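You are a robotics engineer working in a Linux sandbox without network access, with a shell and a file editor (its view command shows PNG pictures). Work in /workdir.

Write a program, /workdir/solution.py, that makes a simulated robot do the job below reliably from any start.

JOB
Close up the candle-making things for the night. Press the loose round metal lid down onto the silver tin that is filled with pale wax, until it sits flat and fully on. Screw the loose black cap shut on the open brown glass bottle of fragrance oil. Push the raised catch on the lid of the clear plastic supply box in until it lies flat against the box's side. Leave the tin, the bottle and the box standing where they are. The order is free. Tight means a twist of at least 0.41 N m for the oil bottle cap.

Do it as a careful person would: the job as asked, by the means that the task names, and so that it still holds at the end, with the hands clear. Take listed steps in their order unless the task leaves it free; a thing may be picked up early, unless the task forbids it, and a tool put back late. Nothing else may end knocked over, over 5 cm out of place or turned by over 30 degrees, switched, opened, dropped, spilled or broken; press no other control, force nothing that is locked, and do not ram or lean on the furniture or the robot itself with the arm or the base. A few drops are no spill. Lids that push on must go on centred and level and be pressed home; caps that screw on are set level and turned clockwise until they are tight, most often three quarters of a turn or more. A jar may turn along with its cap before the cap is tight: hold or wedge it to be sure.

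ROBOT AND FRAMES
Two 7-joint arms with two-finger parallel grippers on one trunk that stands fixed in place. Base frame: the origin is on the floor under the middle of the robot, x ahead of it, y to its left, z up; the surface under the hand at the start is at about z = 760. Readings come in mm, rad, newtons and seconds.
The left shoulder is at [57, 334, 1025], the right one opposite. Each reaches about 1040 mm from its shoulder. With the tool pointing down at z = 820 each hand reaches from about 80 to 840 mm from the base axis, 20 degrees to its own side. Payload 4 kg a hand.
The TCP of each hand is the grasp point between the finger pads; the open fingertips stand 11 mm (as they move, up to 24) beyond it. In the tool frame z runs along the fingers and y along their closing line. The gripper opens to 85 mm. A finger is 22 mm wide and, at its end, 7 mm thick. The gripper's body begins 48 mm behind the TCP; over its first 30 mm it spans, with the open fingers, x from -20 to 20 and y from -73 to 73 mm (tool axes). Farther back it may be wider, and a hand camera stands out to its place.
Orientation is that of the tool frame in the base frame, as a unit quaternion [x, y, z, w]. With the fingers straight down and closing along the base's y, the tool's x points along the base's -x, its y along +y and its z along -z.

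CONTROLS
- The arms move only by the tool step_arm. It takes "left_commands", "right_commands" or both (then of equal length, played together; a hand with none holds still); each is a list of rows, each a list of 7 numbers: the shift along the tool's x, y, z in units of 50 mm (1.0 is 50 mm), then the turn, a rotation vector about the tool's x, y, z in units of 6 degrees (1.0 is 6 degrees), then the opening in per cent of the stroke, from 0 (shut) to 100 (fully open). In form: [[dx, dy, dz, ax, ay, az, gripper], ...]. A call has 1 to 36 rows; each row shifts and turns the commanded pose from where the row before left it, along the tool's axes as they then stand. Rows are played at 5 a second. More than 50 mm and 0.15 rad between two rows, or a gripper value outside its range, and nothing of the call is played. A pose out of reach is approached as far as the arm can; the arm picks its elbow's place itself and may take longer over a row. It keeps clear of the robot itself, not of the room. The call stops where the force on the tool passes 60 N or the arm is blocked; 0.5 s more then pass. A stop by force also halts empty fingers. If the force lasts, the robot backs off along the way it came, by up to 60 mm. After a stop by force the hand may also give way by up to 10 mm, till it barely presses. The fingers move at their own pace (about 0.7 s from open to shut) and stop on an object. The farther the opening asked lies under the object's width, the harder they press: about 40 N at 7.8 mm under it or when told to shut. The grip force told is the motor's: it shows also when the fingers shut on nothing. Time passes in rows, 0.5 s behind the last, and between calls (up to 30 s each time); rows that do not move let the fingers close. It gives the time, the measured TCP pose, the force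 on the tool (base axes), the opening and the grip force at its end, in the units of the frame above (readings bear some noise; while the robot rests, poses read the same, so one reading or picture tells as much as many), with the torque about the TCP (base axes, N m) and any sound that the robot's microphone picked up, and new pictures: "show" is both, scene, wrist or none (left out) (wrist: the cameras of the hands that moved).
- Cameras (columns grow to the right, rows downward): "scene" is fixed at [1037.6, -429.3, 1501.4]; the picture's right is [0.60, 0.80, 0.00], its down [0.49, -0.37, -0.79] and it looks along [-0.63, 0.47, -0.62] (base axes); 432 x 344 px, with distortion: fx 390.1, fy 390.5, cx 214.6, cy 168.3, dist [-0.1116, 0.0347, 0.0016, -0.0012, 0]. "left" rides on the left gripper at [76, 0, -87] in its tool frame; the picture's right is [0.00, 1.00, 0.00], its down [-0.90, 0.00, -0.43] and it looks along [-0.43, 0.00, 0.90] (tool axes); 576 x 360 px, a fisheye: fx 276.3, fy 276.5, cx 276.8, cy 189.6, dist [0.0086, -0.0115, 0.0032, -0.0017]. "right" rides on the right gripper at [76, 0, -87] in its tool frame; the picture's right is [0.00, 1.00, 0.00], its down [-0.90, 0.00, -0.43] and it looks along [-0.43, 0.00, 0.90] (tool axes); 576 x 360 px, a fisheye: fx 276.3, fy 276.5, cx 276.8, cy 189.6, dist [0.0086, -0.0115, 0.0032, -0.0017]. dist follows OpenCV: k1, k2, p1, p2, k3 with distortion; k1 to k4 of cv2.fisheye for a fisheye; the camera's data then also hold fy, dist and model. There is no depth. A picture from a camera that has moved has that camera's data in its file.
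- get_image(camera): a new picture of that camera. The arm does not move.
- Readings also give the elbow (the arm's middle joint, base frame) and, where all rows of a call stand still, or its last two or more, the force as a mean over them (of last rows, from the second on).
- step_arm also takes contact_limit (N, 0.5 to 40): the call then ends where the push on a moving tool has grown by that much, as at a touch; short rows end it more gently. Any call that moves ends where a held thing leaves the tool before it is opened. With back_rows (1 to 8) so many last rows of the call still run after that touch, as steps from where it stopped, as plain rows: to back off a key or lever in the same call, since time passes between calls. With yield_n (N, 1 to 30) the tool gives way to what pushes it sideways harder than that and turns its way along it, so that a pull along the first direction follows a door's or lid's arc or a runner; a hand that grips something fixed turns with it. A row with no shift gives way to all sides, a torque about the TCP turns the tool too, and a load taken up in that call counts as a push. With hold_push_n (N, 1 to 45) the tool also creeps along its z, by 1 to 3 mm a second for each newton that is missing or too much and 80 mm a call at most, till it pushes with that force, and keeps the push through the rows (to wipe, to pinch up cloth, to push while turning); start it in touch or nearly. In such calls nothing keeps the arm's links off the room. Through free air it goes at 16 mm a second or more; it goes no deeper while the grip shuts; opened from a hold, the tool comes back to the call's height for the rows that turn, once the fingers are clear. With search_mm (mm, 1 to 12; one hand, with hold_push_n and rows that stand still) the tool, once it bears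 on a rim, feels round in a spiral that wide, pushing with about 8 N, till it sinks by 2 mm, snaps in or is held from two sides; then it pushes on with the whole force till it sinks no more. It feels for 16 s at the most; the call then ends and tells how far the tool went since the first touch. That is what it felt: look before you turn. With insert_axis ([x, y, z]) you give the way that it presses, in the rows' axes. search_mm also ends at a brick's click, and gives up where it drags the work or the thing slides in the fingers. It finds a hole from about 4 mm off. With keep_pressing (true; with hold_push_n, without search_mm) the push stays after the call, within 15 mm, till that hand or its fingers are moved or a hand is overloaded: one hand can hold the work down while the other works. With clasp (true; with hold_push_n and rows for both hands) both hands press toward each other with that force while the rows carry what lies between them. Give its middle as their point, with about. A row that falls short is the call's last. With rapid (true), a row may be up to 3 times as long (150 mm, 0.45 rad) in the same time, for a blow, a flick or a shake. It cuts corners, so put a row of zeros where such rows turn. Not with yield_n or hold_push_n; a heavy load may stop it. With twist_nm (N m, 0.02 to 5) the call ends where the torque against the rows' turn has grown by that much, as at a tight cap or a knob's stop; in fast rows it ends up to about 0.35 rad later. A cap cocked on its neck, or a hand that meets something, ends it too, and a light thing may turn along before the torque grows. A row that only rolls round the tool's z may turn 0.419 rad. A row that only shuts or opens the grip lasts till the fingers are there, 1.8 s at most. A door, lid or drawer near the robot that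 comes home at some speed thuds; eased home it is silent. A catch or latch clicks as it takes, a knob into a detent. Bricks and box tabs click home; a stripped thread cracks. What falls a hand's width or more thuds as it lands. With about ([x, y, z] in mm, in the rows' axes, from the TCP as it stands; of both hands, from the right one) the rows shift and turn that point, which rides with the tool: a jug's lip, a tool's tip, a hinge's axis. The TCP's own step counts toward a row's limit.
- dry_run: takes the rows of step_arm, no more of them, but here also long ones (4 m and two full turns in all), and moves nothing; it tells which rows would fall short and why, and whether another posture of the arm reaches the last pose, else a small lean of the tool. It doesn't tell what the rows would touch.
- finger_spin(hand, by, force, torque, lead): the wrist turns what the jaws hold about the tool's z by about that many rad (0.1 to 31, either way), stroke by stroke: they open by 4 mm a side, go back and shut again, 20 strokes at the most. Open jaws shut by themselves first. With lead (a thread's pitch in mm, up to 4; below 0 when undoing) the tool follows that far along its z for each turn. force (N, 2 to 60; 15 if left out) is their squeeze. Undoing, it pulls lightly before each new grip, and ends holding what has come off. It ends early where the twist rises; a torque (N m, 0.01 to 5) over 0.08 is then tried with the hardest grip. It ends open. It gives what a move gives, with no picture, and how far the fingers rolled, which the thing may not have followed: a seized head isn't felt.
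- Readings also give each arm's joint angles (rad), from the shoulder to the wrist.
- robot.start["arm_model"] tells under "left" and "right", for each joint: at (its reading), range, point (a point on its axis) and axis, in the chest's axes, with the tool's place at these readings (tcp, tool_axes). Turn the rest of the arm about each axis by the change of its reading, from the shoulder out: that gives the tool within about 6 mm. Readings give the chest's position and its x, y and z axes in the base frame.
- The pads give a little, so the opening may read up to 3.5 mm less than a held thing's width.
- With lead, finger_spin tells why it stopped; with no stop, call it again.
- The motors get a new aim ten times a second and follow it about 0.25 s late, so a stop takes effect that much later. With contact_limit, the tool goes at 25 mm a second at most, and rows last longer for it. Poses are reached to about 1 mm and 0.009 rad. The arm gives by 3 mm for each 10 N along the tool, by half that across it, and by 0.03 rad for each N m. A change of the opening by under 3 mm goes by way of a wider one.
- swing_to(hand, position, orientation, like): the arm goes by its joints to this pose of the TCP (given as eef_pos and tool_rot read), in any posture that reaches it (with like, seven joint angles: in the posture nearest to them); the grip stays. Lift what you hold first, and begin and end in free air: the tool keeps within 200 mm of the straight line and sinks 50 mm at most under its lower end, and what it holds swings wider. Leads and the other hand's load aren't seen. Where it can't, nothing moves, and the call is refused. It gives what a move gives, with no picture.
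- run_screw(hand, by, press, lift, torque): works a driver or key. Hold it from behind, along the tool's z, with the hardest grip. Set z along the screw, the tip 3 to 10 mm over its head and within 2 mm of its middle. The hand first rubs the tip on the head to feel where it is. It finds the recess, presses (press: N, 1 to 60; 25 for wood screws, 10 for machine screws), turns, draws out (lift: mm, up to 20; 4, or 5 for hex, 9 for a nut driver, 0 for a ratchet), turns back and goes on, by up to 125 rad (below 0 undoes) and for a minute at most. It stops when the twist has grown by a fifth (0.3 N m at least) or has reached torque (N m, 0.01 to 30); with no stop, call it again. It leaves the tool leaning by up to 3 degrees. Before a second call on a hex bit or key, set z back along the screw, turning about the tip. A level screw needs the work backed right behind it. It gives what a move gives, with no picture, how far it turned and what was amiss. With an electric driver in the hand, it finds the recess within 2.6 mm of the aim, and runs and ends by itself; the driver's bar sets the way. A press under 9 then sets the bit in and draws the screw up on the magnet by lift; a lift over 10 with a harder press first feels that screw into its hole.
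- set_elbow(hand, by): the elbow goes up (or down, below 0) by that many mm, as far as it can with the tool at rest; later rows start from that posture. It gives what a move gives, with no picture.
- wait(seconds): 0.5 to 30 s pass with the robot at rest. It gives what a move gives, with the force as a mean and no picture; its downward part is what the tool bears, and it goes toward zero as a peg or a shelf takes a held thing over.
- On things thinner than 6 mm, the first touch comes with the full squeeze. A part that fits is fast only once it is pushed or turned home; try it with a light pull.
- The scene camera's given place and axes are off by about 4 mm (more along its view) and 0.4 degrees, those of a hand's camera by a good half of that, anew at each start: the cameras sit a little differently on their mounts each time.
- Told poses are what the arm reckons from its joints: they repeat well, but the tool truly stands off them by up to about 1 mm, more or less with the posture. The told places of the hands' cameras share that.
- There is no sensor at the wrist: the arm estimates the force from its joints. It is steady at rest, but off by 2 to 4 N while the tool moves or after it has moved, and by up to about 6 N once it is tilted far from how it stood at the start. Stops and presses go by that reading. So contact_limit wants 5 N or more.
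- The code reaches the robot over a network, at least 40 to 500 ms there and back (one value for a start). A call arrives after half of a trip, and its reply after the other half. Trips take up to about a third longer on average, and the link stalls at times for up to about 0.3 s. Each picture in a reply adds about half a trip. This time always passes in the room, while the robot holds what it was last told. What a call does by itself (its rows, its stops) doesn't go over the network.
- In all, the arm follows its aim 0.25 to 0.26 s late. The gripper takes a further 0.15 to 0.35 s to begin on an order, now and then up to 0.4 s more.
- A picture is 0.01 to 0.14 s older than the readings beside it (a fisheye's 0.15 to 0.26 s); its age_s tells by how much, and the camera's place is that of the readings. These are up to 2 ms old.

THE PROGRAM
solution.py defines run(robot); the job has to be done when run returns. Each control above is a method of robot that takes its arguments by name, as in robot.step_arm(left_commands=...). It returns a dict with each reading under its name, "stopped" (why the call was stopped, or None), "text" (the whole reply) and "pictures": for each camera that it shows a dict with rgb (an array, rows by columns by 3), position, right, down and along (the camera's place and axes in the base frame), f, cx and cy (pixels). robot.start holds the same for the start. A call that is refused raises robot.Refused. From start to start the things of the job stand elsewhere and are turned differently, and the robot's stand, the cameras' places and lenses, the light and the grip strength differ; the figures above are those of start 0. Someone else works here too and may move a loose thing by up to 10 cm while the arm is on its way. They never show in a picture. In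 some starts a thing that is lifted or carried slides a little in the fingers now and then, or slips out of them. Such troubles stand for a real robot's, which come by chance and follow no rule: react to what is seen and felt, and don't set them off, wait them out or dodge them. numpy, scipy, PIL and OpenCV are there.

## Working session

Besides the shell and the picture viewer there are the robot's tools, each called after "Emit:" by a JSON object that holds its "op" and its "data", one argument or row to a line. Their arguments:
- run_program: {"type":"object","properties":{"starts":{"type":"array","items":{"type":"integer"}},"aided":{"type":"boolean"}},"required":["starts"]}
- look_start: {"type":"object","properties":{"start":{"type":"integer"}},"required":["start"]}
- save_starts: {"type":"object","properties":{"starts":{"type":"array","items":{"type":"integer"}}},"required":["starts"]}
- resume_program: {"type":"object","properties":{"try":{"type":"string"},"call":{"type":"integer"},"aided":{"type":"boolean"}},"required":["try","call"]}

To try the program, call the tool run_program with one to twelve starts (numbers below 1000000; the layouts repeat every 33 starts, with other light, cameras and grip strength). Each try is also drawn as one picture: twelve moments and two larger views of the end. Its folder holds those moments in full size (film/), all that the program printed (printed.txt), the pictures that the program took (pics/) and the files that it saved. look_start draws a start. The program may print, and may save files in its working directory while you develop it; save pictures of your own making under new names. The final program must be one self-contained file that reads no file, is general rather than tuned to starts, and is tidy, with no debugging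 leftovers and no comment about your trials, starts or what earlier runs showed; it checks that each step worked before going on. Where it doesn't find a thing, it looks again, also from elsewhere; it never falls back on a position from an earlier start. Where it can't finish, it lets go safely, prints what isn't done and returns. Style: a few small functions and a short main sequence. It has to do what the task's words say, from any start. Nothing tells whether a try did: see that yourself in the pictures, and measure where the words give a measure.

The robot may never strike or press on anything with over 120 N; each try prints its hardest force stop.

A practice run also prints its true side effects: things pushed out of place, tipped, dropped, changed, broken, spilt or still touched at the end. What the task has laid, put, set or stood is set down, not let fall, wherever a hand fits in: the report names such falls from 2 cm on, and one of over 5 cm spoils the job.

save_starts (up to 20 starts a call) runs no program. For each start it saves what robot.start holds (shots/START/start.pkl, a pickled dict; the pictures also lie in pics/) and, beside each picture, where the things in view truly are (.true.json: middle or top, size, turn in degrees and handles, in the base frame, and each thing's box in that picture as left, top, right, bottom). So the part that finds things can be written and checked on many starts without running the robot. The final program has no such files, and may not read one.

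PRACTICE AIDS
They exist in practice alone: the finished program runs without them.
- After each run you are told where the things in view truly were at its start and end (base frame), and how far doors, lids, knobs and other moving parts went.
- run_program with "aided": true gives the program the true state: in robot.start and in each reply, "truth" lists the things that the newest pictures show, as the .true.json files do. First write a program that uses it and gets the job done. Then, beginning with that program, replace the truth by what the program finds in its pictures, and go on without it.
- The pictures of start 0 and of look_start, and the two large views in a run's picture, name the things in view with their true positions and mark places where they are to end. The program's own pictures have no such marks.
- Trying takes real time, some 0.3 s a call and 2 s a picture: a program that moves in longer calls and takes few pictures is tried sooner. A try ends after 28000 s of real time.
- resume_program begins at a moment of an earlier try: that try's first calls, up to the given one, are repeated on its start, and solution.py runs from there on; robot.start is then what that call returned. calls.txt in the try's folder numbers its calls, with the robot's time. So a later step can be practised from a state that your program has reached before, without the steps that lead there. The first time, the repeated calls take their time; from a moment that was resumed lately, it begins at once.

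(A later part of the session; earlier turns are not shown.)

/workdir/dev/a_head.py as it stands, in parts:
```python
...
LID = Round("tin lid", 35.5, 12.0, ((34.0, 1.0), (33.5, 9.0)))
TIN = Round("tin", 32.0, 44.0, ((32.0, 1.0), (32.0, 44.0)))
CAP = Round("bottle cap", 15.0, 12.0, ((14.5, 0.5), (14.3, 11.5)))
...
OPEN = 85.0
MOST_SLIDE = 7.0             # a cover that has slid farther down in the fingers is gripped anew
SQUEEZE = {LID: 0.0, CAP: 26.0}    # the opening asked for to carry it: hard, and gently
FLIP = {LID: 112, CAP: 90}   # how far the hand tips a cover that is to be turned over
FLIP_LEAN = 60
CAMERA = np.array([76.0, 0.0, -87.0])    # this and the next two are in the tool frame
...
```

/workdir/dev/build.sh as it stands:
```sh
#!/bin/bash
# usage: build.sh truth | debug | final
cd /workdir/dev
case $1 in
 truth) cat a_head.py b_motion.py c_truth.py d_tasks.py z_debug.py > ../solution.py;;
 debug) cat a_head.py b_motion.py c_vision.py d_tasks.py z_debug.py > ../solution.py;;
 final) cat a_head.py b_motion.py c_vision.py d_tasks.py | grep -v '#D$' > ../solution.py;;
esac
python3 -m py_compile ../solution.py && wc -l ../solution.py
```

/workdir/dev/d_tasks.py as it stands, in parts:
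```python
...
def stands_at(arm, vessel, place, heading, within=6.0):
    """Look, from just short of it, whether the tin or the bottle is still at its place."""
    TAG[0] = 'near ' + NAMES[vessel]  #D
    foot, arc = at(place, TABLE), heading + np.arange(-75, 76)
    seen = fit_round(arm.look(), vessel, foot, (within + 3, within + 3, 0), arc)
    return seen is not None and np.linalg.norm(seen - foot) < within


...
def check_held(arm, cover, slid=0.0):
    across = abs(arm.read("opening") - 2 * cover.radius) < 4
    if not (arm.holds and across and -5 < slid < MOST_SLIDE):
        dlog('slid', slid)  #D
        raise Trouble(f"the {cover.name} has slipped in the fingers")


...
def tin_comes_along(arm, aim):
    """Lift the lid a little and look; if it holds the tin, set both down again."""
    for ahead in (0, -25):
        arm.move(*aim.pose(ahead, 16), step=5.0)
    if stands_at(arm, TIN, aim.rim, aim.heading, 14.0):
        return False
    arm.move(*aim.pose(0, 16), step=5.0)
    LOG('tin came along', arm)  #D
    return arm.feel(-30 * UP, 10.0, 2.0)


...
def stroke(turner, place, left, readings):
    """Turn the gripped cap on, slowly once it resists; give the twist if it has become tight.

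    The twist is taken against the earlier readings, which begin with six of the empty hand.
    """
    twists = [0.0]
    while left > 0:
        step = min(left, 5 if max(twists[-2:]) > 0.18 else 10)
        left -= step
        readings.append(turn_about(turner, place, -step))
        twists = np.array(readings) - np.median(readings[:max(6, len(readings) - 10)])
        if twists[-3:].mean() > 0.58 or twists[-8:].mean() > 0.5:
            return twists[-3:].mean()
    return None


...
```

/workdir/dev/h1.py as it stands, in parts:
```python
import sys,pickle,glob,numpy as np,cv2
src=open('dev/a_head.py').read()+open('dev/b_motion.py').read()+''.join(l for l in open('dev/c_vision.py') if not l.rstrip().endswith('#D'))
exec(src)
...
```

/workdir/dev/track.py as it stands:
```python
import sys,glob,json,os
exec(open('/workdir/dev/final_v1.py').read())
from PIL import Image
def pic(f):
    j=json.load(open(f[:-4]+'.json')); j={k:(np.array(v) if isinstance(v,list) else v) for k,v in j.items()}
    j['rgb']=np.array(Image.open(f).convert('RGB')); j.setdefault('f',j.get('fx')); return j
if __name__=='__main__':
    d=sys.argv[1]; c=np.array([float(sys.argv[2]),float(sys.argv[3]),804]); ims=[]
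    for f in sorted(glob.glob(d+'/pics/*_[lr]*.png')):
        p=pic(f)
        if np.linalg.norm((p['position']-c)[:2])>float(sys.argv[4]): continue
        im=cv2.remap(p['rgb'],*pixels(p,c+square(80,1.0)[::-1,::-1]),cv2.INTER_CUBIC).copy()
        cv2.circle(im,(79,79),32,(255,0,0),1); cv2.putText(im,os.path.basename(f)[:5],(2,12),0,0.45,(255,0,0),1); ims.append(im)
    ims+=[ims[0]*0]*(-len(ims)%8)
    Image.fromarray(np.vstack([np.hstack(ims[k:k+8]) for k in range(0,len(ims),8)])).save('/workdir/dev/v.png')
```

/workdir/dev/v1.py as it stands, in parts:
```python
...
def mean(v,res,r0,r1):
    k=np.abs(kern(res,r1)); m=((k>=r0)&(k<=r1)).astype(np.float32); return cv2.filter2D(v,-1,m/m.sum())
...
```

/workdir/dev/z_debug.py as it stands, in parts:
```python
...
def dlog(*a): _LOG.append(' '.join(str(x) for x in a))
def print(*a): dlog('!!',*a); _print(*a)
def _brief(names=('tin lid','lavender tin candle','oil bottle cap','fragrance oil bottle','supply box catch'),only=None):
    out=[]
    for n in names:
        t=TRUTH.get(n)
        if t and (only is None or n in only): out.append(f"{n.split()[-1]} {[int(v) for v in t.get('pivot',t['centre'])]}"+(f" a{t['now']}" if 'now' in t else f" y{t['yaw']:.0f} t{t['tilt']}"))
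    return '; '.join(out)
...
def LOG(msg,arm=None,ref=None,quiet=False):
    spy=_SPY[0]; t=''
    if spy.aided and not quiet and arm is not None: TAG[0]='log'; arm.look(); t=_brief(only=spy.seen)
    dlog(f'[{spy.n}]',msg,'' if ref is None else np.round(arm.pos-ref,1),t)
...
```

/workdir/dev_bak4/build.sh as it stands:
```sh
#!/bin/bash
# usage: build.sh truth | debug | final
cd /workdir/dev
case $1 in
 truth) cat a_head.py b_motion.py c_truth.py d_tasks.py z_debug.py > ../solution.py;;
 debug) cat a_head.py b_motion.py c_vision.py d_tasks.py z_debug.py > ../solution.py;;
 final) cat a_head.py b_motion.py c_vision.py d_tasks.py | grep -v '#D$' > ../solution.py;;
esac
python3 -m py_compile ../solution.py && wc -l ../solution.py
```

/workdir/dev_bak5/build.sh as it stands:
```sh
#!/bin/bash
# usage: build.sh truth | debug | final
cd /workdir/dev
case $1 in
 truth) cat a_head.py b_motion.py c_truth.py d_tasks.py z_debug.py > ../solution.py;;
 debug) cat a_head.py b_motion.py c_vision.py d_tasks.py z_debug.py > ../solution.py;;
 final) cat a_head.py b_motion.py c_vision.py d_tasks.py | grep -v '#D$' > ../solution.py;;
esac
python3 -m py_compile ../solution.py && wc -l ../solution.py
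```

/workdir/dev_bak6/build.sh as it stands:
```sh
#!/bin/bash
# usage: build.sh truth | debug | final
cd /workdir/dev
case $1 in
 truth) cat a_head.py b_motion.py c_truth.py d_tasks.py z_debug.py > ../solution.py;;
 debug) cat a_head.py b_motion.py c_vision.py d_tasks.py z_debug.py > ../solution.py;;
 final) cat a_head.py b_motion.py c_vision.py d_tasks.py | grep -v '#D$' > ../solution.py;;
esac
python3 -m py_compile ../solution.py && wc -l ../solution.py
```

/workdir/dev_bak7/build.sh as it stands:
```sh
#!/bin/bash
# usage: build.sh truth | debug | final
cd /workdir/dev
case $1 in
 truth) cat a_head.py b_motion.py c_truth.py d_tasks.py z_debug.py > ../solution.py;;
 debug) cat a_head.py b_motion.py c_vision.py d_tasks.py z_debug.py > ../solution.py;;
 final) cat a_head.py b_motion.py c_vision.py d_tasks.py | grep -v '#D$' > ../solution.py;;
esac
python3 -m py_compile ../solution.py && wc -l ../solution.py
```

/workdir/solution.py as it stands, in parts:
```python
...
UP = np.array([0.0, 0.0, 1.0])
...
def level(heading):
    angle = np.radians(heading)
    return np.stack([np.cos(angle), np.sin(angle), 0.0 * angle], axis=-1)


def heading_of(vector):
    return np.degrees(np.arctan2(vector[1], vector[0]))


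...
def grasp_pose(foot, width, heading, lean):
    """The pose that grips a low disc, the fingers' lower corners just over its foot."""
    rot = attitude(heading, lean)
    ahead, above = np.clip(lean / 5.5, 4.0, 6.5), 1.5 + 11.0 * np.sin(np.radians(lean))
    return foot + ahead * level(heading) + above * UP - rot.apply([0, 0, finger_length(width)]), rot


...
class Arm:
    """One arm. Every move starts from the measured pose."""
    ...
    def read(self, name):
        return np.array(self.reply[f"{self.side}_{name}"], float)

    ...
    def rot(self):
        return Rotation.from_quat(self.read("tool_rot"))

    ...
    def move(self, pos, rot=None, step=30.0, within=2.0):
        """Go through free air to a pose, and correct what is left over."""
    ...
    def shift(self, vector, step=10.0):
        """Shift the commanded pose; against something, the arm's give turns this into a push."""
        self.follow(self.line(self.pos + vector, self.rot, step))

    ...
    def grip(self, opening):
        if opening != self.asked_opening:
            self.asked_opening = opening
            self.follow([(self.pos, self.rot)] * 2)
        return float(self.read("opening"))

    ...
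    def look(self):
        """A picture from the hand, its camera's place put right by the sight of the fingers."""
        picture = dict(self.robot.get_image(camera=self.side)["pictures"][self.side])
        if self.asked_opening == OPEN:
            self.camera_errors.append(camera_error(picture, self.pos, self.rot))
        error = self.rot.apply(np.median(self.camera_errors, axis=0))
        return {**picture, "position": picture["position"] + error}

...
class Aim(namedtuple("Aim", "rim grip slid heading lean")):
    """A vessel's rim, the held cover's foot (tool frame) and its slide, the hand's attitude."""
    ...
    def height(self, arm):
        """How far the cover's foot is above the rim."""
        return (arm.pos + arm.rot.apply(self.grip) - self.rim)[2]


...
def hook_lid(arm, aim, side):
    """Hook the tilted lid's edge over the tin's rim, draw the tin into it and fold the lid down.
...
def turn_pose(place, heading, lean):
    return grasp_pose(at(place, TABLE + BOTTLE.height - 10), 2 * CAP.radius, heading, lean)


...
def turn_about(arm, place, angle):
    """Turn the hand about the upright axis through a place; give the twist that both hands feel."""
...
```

```bash
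cd /workdir; bash dev/build.sh debug; cat >> solution.py <<'EOF'

def _run(robot):
    arm=Arm(robot,'left'); arm.asked_opening=0.; arm.camera_errors=[np.zeros(3)]
    heading=heading_of(arm.rot.apply(UP)); lean=np.degrees(np.arccos(-arm.rot.apply(UP)[2]))
    expected = arm.pos - grasp_pose(np.zeros(3), 71., heading, lean)[0]
    aim=Aim(expected+25*level(heading)-16*UP,arm.rot.inv().apply(expected-arm.pos),0.,heading,lean)
    LOG(f'h {heading:.1f} lean {lean:.1f} rim {aim.rim.round(1)} foot {expected.round(1)} w {arm.read("opening")} f {arm.read("grasp_force")}',arm)
    f=arm.follow
    def follow(p,**o):
        r=f(p,**o); LOG(f'   {o} {r} h {aim.height(arm):.1f} miss {(arm.pos-p[-1][0]).round(1)} F {arm.read("ft_force")} w {arm.read("opening")}',arm); return r
    arm.follow=follow
    try: dlog(hook_lid(arm,aim,1))
    except Trouble as e: print(e)
EOF
```

```text
1280 ../solution.py
```

Emit:
{"op": "resume_program", "data": {
  "try": "061_start203",
  "call": 52,
  "aided": true
}}

```text
start 203: the program ran to its end; ended at 143 s after 32 calls; force stops 0; side effects: frosted candle/cap is still touched; picture: runs/062_start203/film.png
truly, at the start (base frame, mm): lavender tin candle middle [795.0, 51.0, 782.0], turned 179.0 degrees; fragrance oil bottle middle [603.0, -76.0, 800.0], turned 66.0 degrees; supply box catch middle [648.0, -220.0, 813.0], turned to 80.0 degrees (shut 0.0, open 80.0); tin lid middle [630.0, 200.0, 766.0], turned -90.0 degrees; oil bottle cap middle [630.0, 30.0, 766.0], turned -90.0 degrees; dye bottle middle [687.0, -200.0, 805.0], turned -178.0 degrees; dye bottle cap middle [687.0, -217.0, 805.0], turned -178.0 degrees; long tealight wick middle [688.0, -148.0, 810.0], turned -90.0 degrees; supply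 box lid middle [719.0, -220.0, 829.0], turned to -0.0 degrees (shut 0.0, open 115.0); dye bottle middle [688.0, -272.0, 805.0], turned -176.0 degrees; dye bottle cap middle [689.0, -289.0, 805.0], turned -176.0 degrees; dye bottle middle [677.0, -216.0, 774.0], turned -178.0 degrees; dye bottle cap middle [684.0, -172.0, 774.0], turned 172.0 degrees; dye bottle middle [687.0, -155.0, 774.0], turned 172.0 degrees; dye bottle middle [729.0, -181.0, 805.0], turned 12.0 degrees; dye bottle middle [679.0, -277.0, 774.0], turned 3.0 degrees
truly, at the end (base frame, mm): lavender tin candle middle [794.0, 40.0, 782.0], turned 175.0 degrees; fragrance oil bottle middle [603.0, -76.0, 800.0], turned 66.0 degrees; supply box catch middle [648.0, -220.0, 813.0], turned to 80.0 degrees (shut 0.0, open 80.0); tin lid middle [794.0, 39.0, 802.0], turned -97.0 degrees; tabbed wick middle [836.0, 146.0, 790.0], turned -90.0 degrees; tabbed wick middle [872.0, 171.0, 790.0], turned -90.0 degrees; wick centring bar middle [925.0, 140.0, 761.0], turned -85.0 degrees; tabbed wick middle [882.0, 193.0, 790.0], turned -90.0 degrees; oil bottle cap middle [630.0, 30.0, 766.0], turned -90.0 degrees; tabbed wick middle [845.0, 212.0, 790.0], turned -90.0 degrees; wick centring bar middle [955.0, 140.0, 761.0], turned -94.0 degrees; beeswax lump middle [725.0, -151.0, 774.0], turned -90.0 degrees; long tealight wick middle [688.0, -148.0, 810.0], turned -90.0 degrees; dye bottle middle [687.0, -155.0, 774.0], turned 172.0 degrees; dye bottle middle [729.0, -181.0, 805.0], turned 12.0 degrees; fluted tart mould middle [865.0, 270.0, 770.0], turned -90.0 degrees
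truly, parts that move: supply box catch turns from 0 (shut) to 80 (open) degrees: 80 at the start, 80 to 80 on the way, 80 at the end; supply box lid turns from 0 (shut) to 115 (open) degrees: -0 at the start, -0 to -0 on the way, -0 at the end
```

```bash
cd /workdir; sed -E 's/; (cap|bottle|catch) \[.*//' runs/062_start203/log.txt | cut -c1-220
```

```text
[1] h -18.0 lean 37.9 rim [790.8  51.  803.8] foot [767.1  58.7 819.8] w 68.8 f 43.1  lid [768, 59, 819] y-93 t1; candle [795, 51, 782] y179 t0
[3]    {} False h 13.4 miss [ 0.7 -0.4 -0.6] F [ 1.5 -3.4 -0.9] w 68.8  lid [797, 62, 817] y-93 t1; candle [795, 51, 782] y179 t0
[5]    {} False h 14.0 miss [-0.2  0.7  0. ] F [ 2.6 -3.7 -0.9] w 68.8  lid [795, 63, 817] y-93 t1; candle [795, 51, 782] y179 t0
[7]    {'contact_limit': 7.0} True h 6.9 miss [ 0.8 -0.3 14.9] F [ 2.9 -4.5  0.7] w 68.8  lid [796, 62, 810] y-93 t0; candle [795, 51, 782] y179 t0
[9]    {'contact_limit': 15.0} False h 4.2 miss [-1.  -0.1 -0.7] F [ 2.6 -3.  -1.9] w 65.2  lid [795, 49, 803] y-93 t4; candle [795, 49, 782] y177 t0
[11]    {'contact_limit': 15.0} False h 4.3 miss [ 0.2 -0.   0.1] F [ 1.6 -3.3 -1.7] w 65.2  lid [796, 49, 803] y-93 t4; candle [796, 49, 782] y177 t0
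[13]    {'contact_limit': 5.0} False h 2.9 miss [ 0.  -0.1  3. ] F [ 2.3 -3.6  3. ] w 65.2  lid [796, 49, 802] y-93 t3; candle [796, 49, 782] y177 t0
[14] hook 1 tilt 2 rim 6.9 slid 0.0 sunk 4.0  lid [796, 49, 802] y-93 t3; candle [796, 49, 782] y177 t0
[16]    {'contact_limit': 15.0} False h 3.2 miss [ 0.7 -0.2  0.3] F [ 1.9 -3.5  3.2] w 65.2  lid [796, 49, 802] y-93 t3; candle [796, 49, 782] y177 t0
[18]    {'contact_limit': 10.0} False h 2.3 miss [-0.4  0.3  2.4] F [ 1.6 -2.5  4.6] w 65.2  lid [796, 50, 802] y-93 t1; candle [796, 49, 782] y177 t0
[19] hook 1 tilt -6 rim 6.9 slid 0.0 sunk 4.6  lid [796, 50, 802] y-93 t1; candle [796, 49, 782] y177 t0
[21]    {} False h 17.9 miss [-0.4  0.1 -5. ] F [ 2.2 -2.6 -0.7] w 65.2  lid [796, 50, 817] y-93 t5; candle [795, 50, 782] y177 t0
[23]    {} False h 22.8 miss [-0.2 -0.2 -0.1] F [ 2.2 -3.5 -1.2] w 65.2  lid [796, 49, 822] y-93 t5; candle [795, 50, 782] y177 t0
[25]    {} False h 23.6 miss [ 0.2 -0.4  0.7] F [ 3.1 -3.5 -2.8] w 65.2  lid [773, 57, 822] y-93 t5; candle [795, 50, 782] y177 t0
   [26] fit tin 151 0.45 moved [-17.1   6.5   0. ] err [-17.5   6.3   0. ]
[28]    {} False h 22.6 miss [-0.2  0.8 -0.3] F [ 2.2 -3.9 -1.1] w 65.2  lid [796, 50, 822] y-93 t5; candle [795, 50, 782] y177 t0
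[29] tin came along  lid [796, 50, 822] y-93 t5; candle [795, 50, 782] y177 t0
[31]    {'contact_limit': 10.0} True h 7.7 miss [ 1.2  0.  15.1] F [ 1.1 -2.5 -1.3] w 54.0  lid [794, 39, 802] y-97 t0; candle [794, 40, 782] y175 t0
True
END lid [794, 39, 802] y-97 t0; candle [794, 40, 782] y175 t0
```

```bash
cd /workdir; cat runs/0[45]*_start*/log.txt | grep -E "hook -?1 tilt 2" | awk '{printf "%.1f/%s ", $7+$9, $11}' | tr ' ' '\n' | sort -n | tr '\n' ' '; echo; cat runs/0[345]*_start*/log.txt | grep -E "^slid" | tr '\n' ' '; bash dev/build.sh debug; cat >> solution.py <<'EOF'

def run(robot):
    r=robot.start; _print(r['left_eef_pos'],r['left_opening'],r['left_ft_force'],r.get('stopped'),r.get('heard'),np.round(Rotation.from_quat(r['left_tool_rot']).as_euler('ZYX',degrees=True),1))
    T={t['name']:t for t in robot.get_image(camera='left')['truth']}
    for n in ('tin lid','lavender tin candle'): _print(T.get(n))
EOF
```

```text
-0.9/6.9 -0.7/6.8 -0.7/7.3 -0.7/7.5 -0.5/6.0 -0.5/7.3 -0.4/6.8 -0.4/7.3 -0.4/7.6 -0.3/6.7 -0.3/7.4 -0.2/6.8 -0.1/7.2 -0.1/7.3 -0.1/7.7 0.0/6.4 0.0/6.4 0.0/7.2 0.0/7.4 0.0/7.7 0.1/7.4 0.1/7.7 0.2/7.1 0.4/7.7 0.4/7.9 0.5/6.3 0.5/6.7 1.5/6.8 3.1/5.0 3.3/7.4 4.6/6.8 5.5/6.1 6.7/5.7 7.0/7.1 
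slid 8.409999999999968 slid 0.0 1280 ../solution.py
```

Emit:
{"op": "resume_program", "data": {
  "try": "061_start203",
  "call": 56,
  "aided": true
}}

```text
start 203: the program ran to its end; ended at 119 s after 1 calls; force stops 0; side effects: frosted candle/cap is still touched; picture: runs/063_start203/film.png
truly, at the start (base frame, mm): lavender tin candle middle [795.0, 51.0, 782.0], turned 179.0 degrees; fragrance oil bottle middle [603.0, -76.0, 800.0], turned 66.0 degrees; supply box catch middle [648.0, -220.0, 813.0], turned to 80.0 degrees (shut 0.0, open 80.0); tin lid middle [630.0, 200.0, 766.0], turned -90.0 degrees; oil bottle cap middle [630.0, 30.0, 766.0], turned -90.0 degrees; dye bottle middle [687.0, -200.0, 805.0], turned -178.0 degrees; dye bottle cap middle [687.0, -217.0, 805.0], turned -178.0 degrees; long tealight wick middle [688.0, -148.0, 810.0], turned -90.0 degrees; supply box lid middle [719.0, -220.0, 829.0], turned to -0.0 degrees (shut 0.0, open 115.0); dye bottle middle [688.0, -272.0, 805.0], turned -176.0 degrees; dye bottle cap middle [689.0, -289.0, 805.0], turned -176.0 degrees; dye bottle middle [677.0, -216.0, 774.0], turned -178.0 degrees; dye bottle cap middle [684.0, -172.0, 774.0], turned 172.0 degrees; dye bottle middle [687.0, -155.0, 774.0], turned 172.0 degrees; dye bottle middle [729.0, -181.0, 805.0], turned 12.0 degrees; dye bottle middle [679.0, -277.0, 774.0], turned 3.0 degrees
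truly, at the end (base frame, mm): lavender tin candle middle [805.0, 48.0, 782.0], turned 177.0 degrees; fragrance oil bottle middle [603.0, -76.0, 800.0], turned 66.0 degrees; supply box catch middle [648.0, -220.0, 813.0], turned to 80.0 degrees (shut 0.0, open 80.0); tin lid middle [805.0, 48.0, 806.0], turned -93.0 degrees; tabbed wick middle [836.0, 146.0, 790.0], turned -90.0 degrees; tabbed wick middle [872.0, 171.0, 790.0], turned -90.0 degrees; wick centring bar middle [925.0, 140.0, 761.0], turned -85.0 degrees; tabbed wick middle [882.0, 193.0, 790.0], turned -90.0 degrees; tabbed wick middle [845.0, 212.0, 790.0], turned -90.0 degrees; oil bottle cap middle [630.0, 30.0, 766.0], turned -90.0 degrees; wick centring bar middle [955.0, 140.0, 761.0], turned -94.0 degrees; beeswax lump middle [725.0, -151.0, 774.0], turned -90.0 degrees; long tealight wick middle [688.0, -148.0, 810.0], turned -90.0 degrees; dye bottle middle [687.0, -155.0, 774.0], turned 172.0 degrees; dye bottle middle [729.0, -181.0, 805.0], turned 12.0 degrees; fluted tart mould middle [865.0, 270.0, 770.0], turned -90.0 degrees
truly, parts that move: supply box catch turns from 0 (shut) to 80 (open) degrees: 80 at the start, 80 to 80 on the way, 80 at the end; supply box lid turns from 0 (shut) to 115 (open) degrees: -0 at the start, -0 to -0 on the way, -0 at the end
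[804.3, 47.8, 827.1] 68.8 [2.3, -1.6, -0.6] None None [ -17.8  -29.7 -179.9]
{'name': 'tin lid', 'centre': [806.0, 48.0, 806.0], 'size': [71.0, 71.0, 12.0], 'yaw': -93.0, 'tilt': 9, 'foot_top_z': [793.0, 818.0]}
{'name': 'lavender tin candle', 'centre': [805.0, 48.0, 782.0], 'size': [64.0, 64.0, 44.0], 'yaw': 177.0, 'tilt': 0, 'foot_top_z': [760.0, 804.0]}
```

Emit:
{"op": "resume_program", "data": {
  "try": "061_start203",
  "call": 58,
  "aided": true
}}

```text
start 203: the program ran to its end; ended at 124 s after 1 calls; force stops 0; side effects: none; picture: runs/064_start203/film.png
truly, at the start (base frame, mm): lavender tin candle middle [795.0, 51.0, 782.0], turned 179.0 degrees; fragrance oil bottle middle [603.0, -76.0, 800.0], turned 66.0 degrees; supply box catch middle [648.0, -220.0, 813.0], turned to 80.0 degrees (shut 0.0, open 80.0); tin lid middle [630.0, 200.0, 766.0], turned -90.0 degrees; oil bottle cap middle [630.0, 30.0, 766.0], turned -90.0 degrees; dye bottle middle [687.0, -200.0, 805.0], turned -178.0 degrees; dye bottle cap middle [687.0, -217.0, 805.0], turned -178.0 degrees; long tealight wick middle [688.0, -148.0, 810.0], turned -90.0 degrees; supply box lid middle [719.0, -220.0, 829.0], turned to -0.0 degrees (shut 0.0, open 115.0); dye bottle middle [688.0, -272.0, 805.0], turned -176.0 degrees; dye bottle cap middle [689.0, -289.0, 805.0], turned -176.0 degrees; dye bottle middle [677.0, -216.0, 774.0], turned -178.0 degrees; dye bottle cap middle [684.0, -172.0, 774.0], turned 172.0 degrees; dye bottle middle [687.0, -155.0, 774.0], turned 172.0 degrees; dye bottle middle [729.0, -181.0, 805.0], turned 12.0 degrees; dye bottle middle [679.0, -277.0, 774.0], turned 3.0 degrees
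truly, at the end (base frame, mm): lavender tin candle middle [794.0, 44.0, 782.0], turned -176.0 degrees; fragrance oil bottle middle [603.0, -76.0, 800.0], turned 66.0 degrees; supply box catch middle [648.0, -220.0, 813.0], turned to 80.0 degrees (shut 0.0, open 80.0); tin lid middle [817.0, 88.0, 789.0], turned -63.0 degrees; tabbed wick middle [836.0, 146.0, 790.0], turned -90.0 degrees; tabbed wick middle [872.0, 171.0, 790.0], turned -90.0 degrees; wick centring bar middle [925.0, 140.0, 761.0], turned -85.0 degrees; tabbed wick middle [882.0, 193.0, 790.0], turned -90.0 degrees; tabbed wick middle [845.0, 212.0, 790.0], turned -90.0 degrees; oil bottle cap middle [630.0, 30.0, 766.0], turned -90.0 degrees; wick centring bar middle [955.0, 140.0, 761.0], turned -94.0 degrees; beeswax lump middle [725.0, -151.0, 774.0], turned -90.0 degrees; long tealight wick middle [688.0, -148.0, 810.0], turned -90.0 degrees; dye bottle middle [687.0, -155.0, 774.0], turned 172.0 degrees; dye bottle middle [729.0, -181.0, 805.0], turned 12.0 degrees; fluted tart mould middle [865.0, 270.0, 770.0], turned -90.0 degrees
truly, parts that move: supply box catch turns from 0 (shut) to 80 (open) degrees: 80 at the start, 80 to 80 on the way, 80 at the end; supply box lid turns from 0 (shut) to 115 (open) degrees: -0 at the start, -0 to -0 on the way, -0 at the end
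[803.4, 49.3, 827.6] 0.0 [2.7, -2.7, -1.0] None None [ -17.5  -27.9 -179.7]
{'name': 'tin lid', 'centre': [817.0, 88.0, 789.0], 'size': [71.0, 71.0, 12.0], 'yaw': -63.0, 'tilt': 46, 'foot_top_z': [748.0, 830.0]}
{'name': 'lavender tin candle', 'centre': [794.0, 44.0, 782.0], 'size': [64.0, 64.0, 44.0], 'yaw': -176.0, 'tilt': 0, 'foot_top_z': [760.0, 804.0]}
```

```bash
cd /workdir; grep -n -v step_arm runs/061_start211/calls.txt | sed -n '30,70p' | cut -d: -f2 | tr '\n' ';'
```

```text
117 207.9 s get_image;119 215.6 s get_image;121 217.8 s get_image;130 233.6 s get_image;133 236.4 s get_image;140 249.0 s get_image;143 255.0 s swing_to;145 261.3 s swing_to;147 263.2 s get_image;266 433.0 s swing_to;272 446.4 s swing_to;274 449.3 s get_image;276 451.4 s get_image;278 454.2 s get_image;280 457.2 s get_image;282 459.4 s get_image;284 462.1 s get_image;286 468.1 s get_image;302 503.7 s swing_to;306 509.1 s get_image;309 514.6 s swing_to;
```

```bash
cd /workdir; bash dev/build.sh debug; cat >> solution.py <<'EOF'

def _run(robot):
    arms=[Arm(robot,'left'),Arm(robot,'right')]; arms[0].partner=arms[1]; arms[1].partner=arms[0]
    _print([(a.pos,a.read('opening'),a.read('grasp_force')) for a in arms])
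    t=min(arms,key=lambda a:a.rot.apply(UP)[2]); t.asked_opening=44.; t.camera_errors=[np.zeros(3)]
    def show(): t.look(); _print(_brief(only=('oil bottle cap','fragrance oil bottle')))
    show(); place=np.array([639.,90.]); lean=np.degrees(np.arccos(-t.rot.apply(UP)[2])); h=heading_of(t.rot.apply(UP)); _print(h,lean)
    t.grip(44.); pose=turn_pose(place,h,lean); t.move(*pose)
    turn_about(t,place,30); base=[turn_about(t,place,-5) for _ in range(6)]; turn_about(t,place,30); t.move(*turn_pose(place,h+30,lean))
    t.grip(0.); _print(t.read('grasp_force')); t.shift(-6*UP)
    _print(np.round(base,2),np.round([turn_about(t,place,-3)-np.median(base) for _ in range(10)],2))
    t.shift(6*UP); t.grip(44.); show()
EOF
```

```text
1280 ../solution.py
```

Emit:
{"op": "resume_program", "data": {
  "try": "061_start211",
  "call": 260,
  "aided": true
}}

```text
start 211: the program ran to its end; ended at 452 s after 27 calls; force stops 0; side effects: scent bottle is still touched; picture: runs/065_start211/film.png
truly, at the start (base frame, mm): lavender tin candle middle [721.0, 278.0, 782.0], turned 91.0 degrees; fragrance oil bottle middle [640.0, 91.0, 800.0], turned 127.0 degrees; supply box catch middle [648.0, -220.0, 813.0], turned to 80.0 degrees (shut 0.0, open 80.0); tin lid middle [630.0, 200.0, 766.0], turned -90.0 degrees; oil bottle cap middle [630.0, 30.0, 766.0], turned -90.0 degrees; long tealight wick middle [688.0, -148.0, 810.0], turned -90.0 degrees; dye bottle middle [687.0, -200.0, 805.0], turned -178.0 degrees; dye bottle cap middle [687.0, -217.0, 805.0], turned -178.0 degrees; supply box lid middle [719.0, -220.0, 829.0], turned to -0.0 degrees (shut 0.0, open 115.0); dye bottle middle [688.0, -272.0, 805.0], turned -176.0 degrees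; dye bottle cap middle [684.0, -172.0, 774.0], turned 172.0 degrees; dye bottle middle [687.0, -155.0, 774.0], turned 172.0 degrees; dye bottle middle [677.0, -216.0, 774.0], turned -178.0 degrees; dye bottle middle [729.0, -181.0, 805.0], turned 12.0 degrees; dye bottle cap middle [689.0, -289.0, 805.0], turned -176.0 degrees; dye bottle cap middle [677.0, -233.0, 774.0], turned -178.0 degrees
truly, at the end (base frame, mm): lavender tin candle middle [720.0, 222.0, 782.0], turned 88.0 degrees; fragrance oil bottle middle [640.0, 90.0, 800.0], turned 128.0 degrees; supply box catch middle [648.0, -220.0, 813.0], turned to 80.0 degrees (shut 0.0, open 80.0); oil bottle cap middle [640.0, 90.0, 837.0], turned -110.0 degrees; tin lid middle [720.0, 222.0, 800.0], turned -92.0 degrees; tabbed wick middle [836.0, 146.0, 790.0], turned -90.0 degrees; tabbed wick middle [845.0, 212.0, 790.0], turned -90.0 degrees; long tealight wick middle [688.0, -148.0, 810.0], turned -90.0 degrees; tabbed wick middle [872.0, 171.0, 790.0], turned -90.0 degrees; dye bottle middle [687.0, -155.0, 774.0], turned 172.0 degrees; beeswax lump middle [725.0, -151.0, 774.0], turned -90.0 degrees; tabbed wick middle [882.0, 193.0, 790.0], turned -90.0 degrees; dye bottle cap middle [684.0, -172.0, 774.0], turned 172.0 degrees; dye bottle middle [729.0, -181.0, 805.0], turned 12.0 degrees; dye bottle middle [687.0, -200.0, 805.0], turned -178.0 degrees; fluted tart mould middle [865.0, 270.0, 770.0], turned -90.0 degrees
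truly, parts that move: supply box catch turns from 0 (shut) to 80 (open) degrees: 80 at the start, 80 to 80 on the way, 80 at the end; supply box lid turns from 0 (shut) to 115 (open) degrees: -0 at the start, -0 to -0 on the way, -0 at the end
[(array([630.8, 101.4, 807.9]), array(38.), array(37.2)), (array([639.2,  89.8, 856.9]), array(44.4), array(0.1))]
cap [639, 90, 837] y-110 t0; bottle [639, 90, 800] y128 t0
75.5715615019274 15.803459614863884
37.5
[-0.19 -0.2  -0.26 -0.32 -0.16 -0.16] [0.67 0.57 0.55 0.52 0.77 0.83 0.88 0.65 0.55 0.58]
cap [640, 90, 837] y-110 t0; bottle [640, 90, 800] y128 t0
```

```bash
cd /workdir; python3 dev/track.py runs/061_start211 721 278 120; cd dev; python3 - <<'EOF'
files={p:open(p).read() for p in ('a_head.py','b_motion.py','c_vision.py','d_tasks.py')}
def rep(a,b):
    hits=[p for p in files if a in files[p]]
    assert len(hits)==1 and files[hits[0]].count(a)==1,(a,hits)
    files[hits[0]]=files[hits[0]].replace(a,b)
rep('''MOST_SLIDE = 7.0             # a cover that has slid farther down in the fingers is gripped anew
SQUEEZE = {LID: 0.0, CAP: 26.0}    # the opening asked for to carry it: hard, and gently
FLIP = {LID: 112, CAP: 90}   # how far the hand tips a cover that is to be turned over
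''','''MOST_SLIDE = {LID: 4.5, CAP: 7.0}  # a cover that has slid farther in the fingers is gripped anew
SQUEEZE = {LID: 0.0, CAP: 26.0}    # the opening asked for to carry it: hard, and gently
FLIP = {LID: 112, CAP: 90}         # how far the hand tips a cover that is to be turned over
''')
rep("-5 < slid < MOST_SLIDE)","-5 < slid < MOST_SLIDE[cover])")
rep("stands_at(arm, TIN, aim.rim, aim.heading, 14.0)","stands_at(arm, TIN, aim.rim + 3 * level(aim.heading), aim.heading, 11.0)")
rep('''        if twists[-3:].mean() > 0.58 or twists[-8:].mean() > 0.5:
            return twists[-3:].mean()
''','''        for count, enough in ((3, 0.58), (8, 0.5)):
            if twists[-count:].mean() > enough:
                return twists[-count:].mean()
''')
for p,s in files.items(): open(p,'w').write(s)
EOF
cd ..; cat runs/0[45]*_start*/log.txt | grep -E "hook -?1 tilt 2" | awk '{printf "%s+%s ", $7, $9}'; cat runs/0[45]*_start*/log.txt | grep -E "fit tin lid 282" | sed -E 's/.*moved \[(.*)\] err \[(.*)\]/\1 \2/' | awk '{printf "%.1f/%.1f ", 3-$3,$6}'
```

```text
-1.5+1.5 -0.2+5.7 -2.6+1.9 -1.6+1.5 -0.9+0.9 0.1+6.9 -0.6+0.5 0.2+-0.6 -0.3+3.4 0.0+4.6 -0.0+-0.4 -0.8+0.6 6.3+0.4 -1.0+0.1 -0.7+0.2 -1.1+1.1 -0.2+0.7 0.3+-1.0 -1.5+4.8 -0.7+0.4 -0.7+0.4 -0.4+0.8 -0.7+0.7 -1.4+1.9 0.6+-0.5 -0.7+1.1 0.5+-1.2 -0.4+0.0 -0.7+0.9 0.3+-0.4 -1.6+1.6 -0.3+0.4 -0.1+1.6 -1.1+0.6 1.5/-1.8 5.7/-0.6 1.9/-2.7 1.5/-1.6 0.9/-1.1 8.4/0.1 6.9/0.3 0.5/-0.6 -0.6/-0.3 3.4/-0.6 4.6/-0.3 -0.4/-0.5 0.6/-1.3 0.4/-1.2 0.8/-1.0 1.1/-1.1 0.4/-0.4 0.2/-1.2 0.5/-0.8 0.8/-0.2 -0.4/0.5 0.2/-0.6 1.1/-1.5 0.4/-1.1 -0.5/0.2 0.9/-1.3 0.4/-0.7 -0.3/0.0 0.9/-0.3 -0.6/-0.2 -0.5/-0.4 0.4/-1.2 1.3/-1.0 0.5/-0.7 1.9/-1.5 1.3/-1.2 -0.5/0.4 -0.6/-0.0 0.5/0.2 1.0/-0.7 -1.0/0.1 1.4/-0.9 0.8/-0.9 0.8/-1.0 2.6/-2.0 1.2/-0.8 0.9/-0.8 1.2/-0.8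 1.4/-1.7 1.0/-0.8 0.1/-1.1 0.2/-1.0 1.1/-1.6 0.7/-1.1 -1.0/0.5 4.8/-1.3 0.4/-0.4 0.4/-0.5 0.8/-0.8 0.7/-1.3 1.9/-1.3 -0.5/-0.0 1.1/-1.3 -1.2/0.7 0.0/-1.1 0.9/-0.9 -0.4/-0.2 1.6/-2.5 0.4/-0.7 1.6/-0.1 0.6/-1.3 1.1/-0.6 -0.1/0.0 0.4/-0.5 
```

View /workdir/dev/v.png

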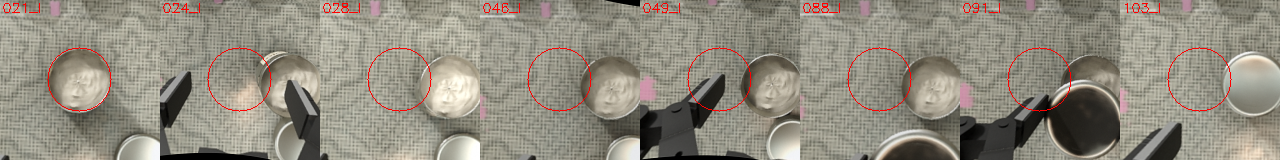

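```bash
cd /workdir; sed -i 's/MOST_SLIDE = {LID: 4.5,/MOST_SLIDE = {LID: 5.0,/' dev/a_head.py; bash dev/build.sh final; cp solution.py dev/final_v2.py; awk 'length>100' solution.py
```

```text
1178 ../solution.py
```

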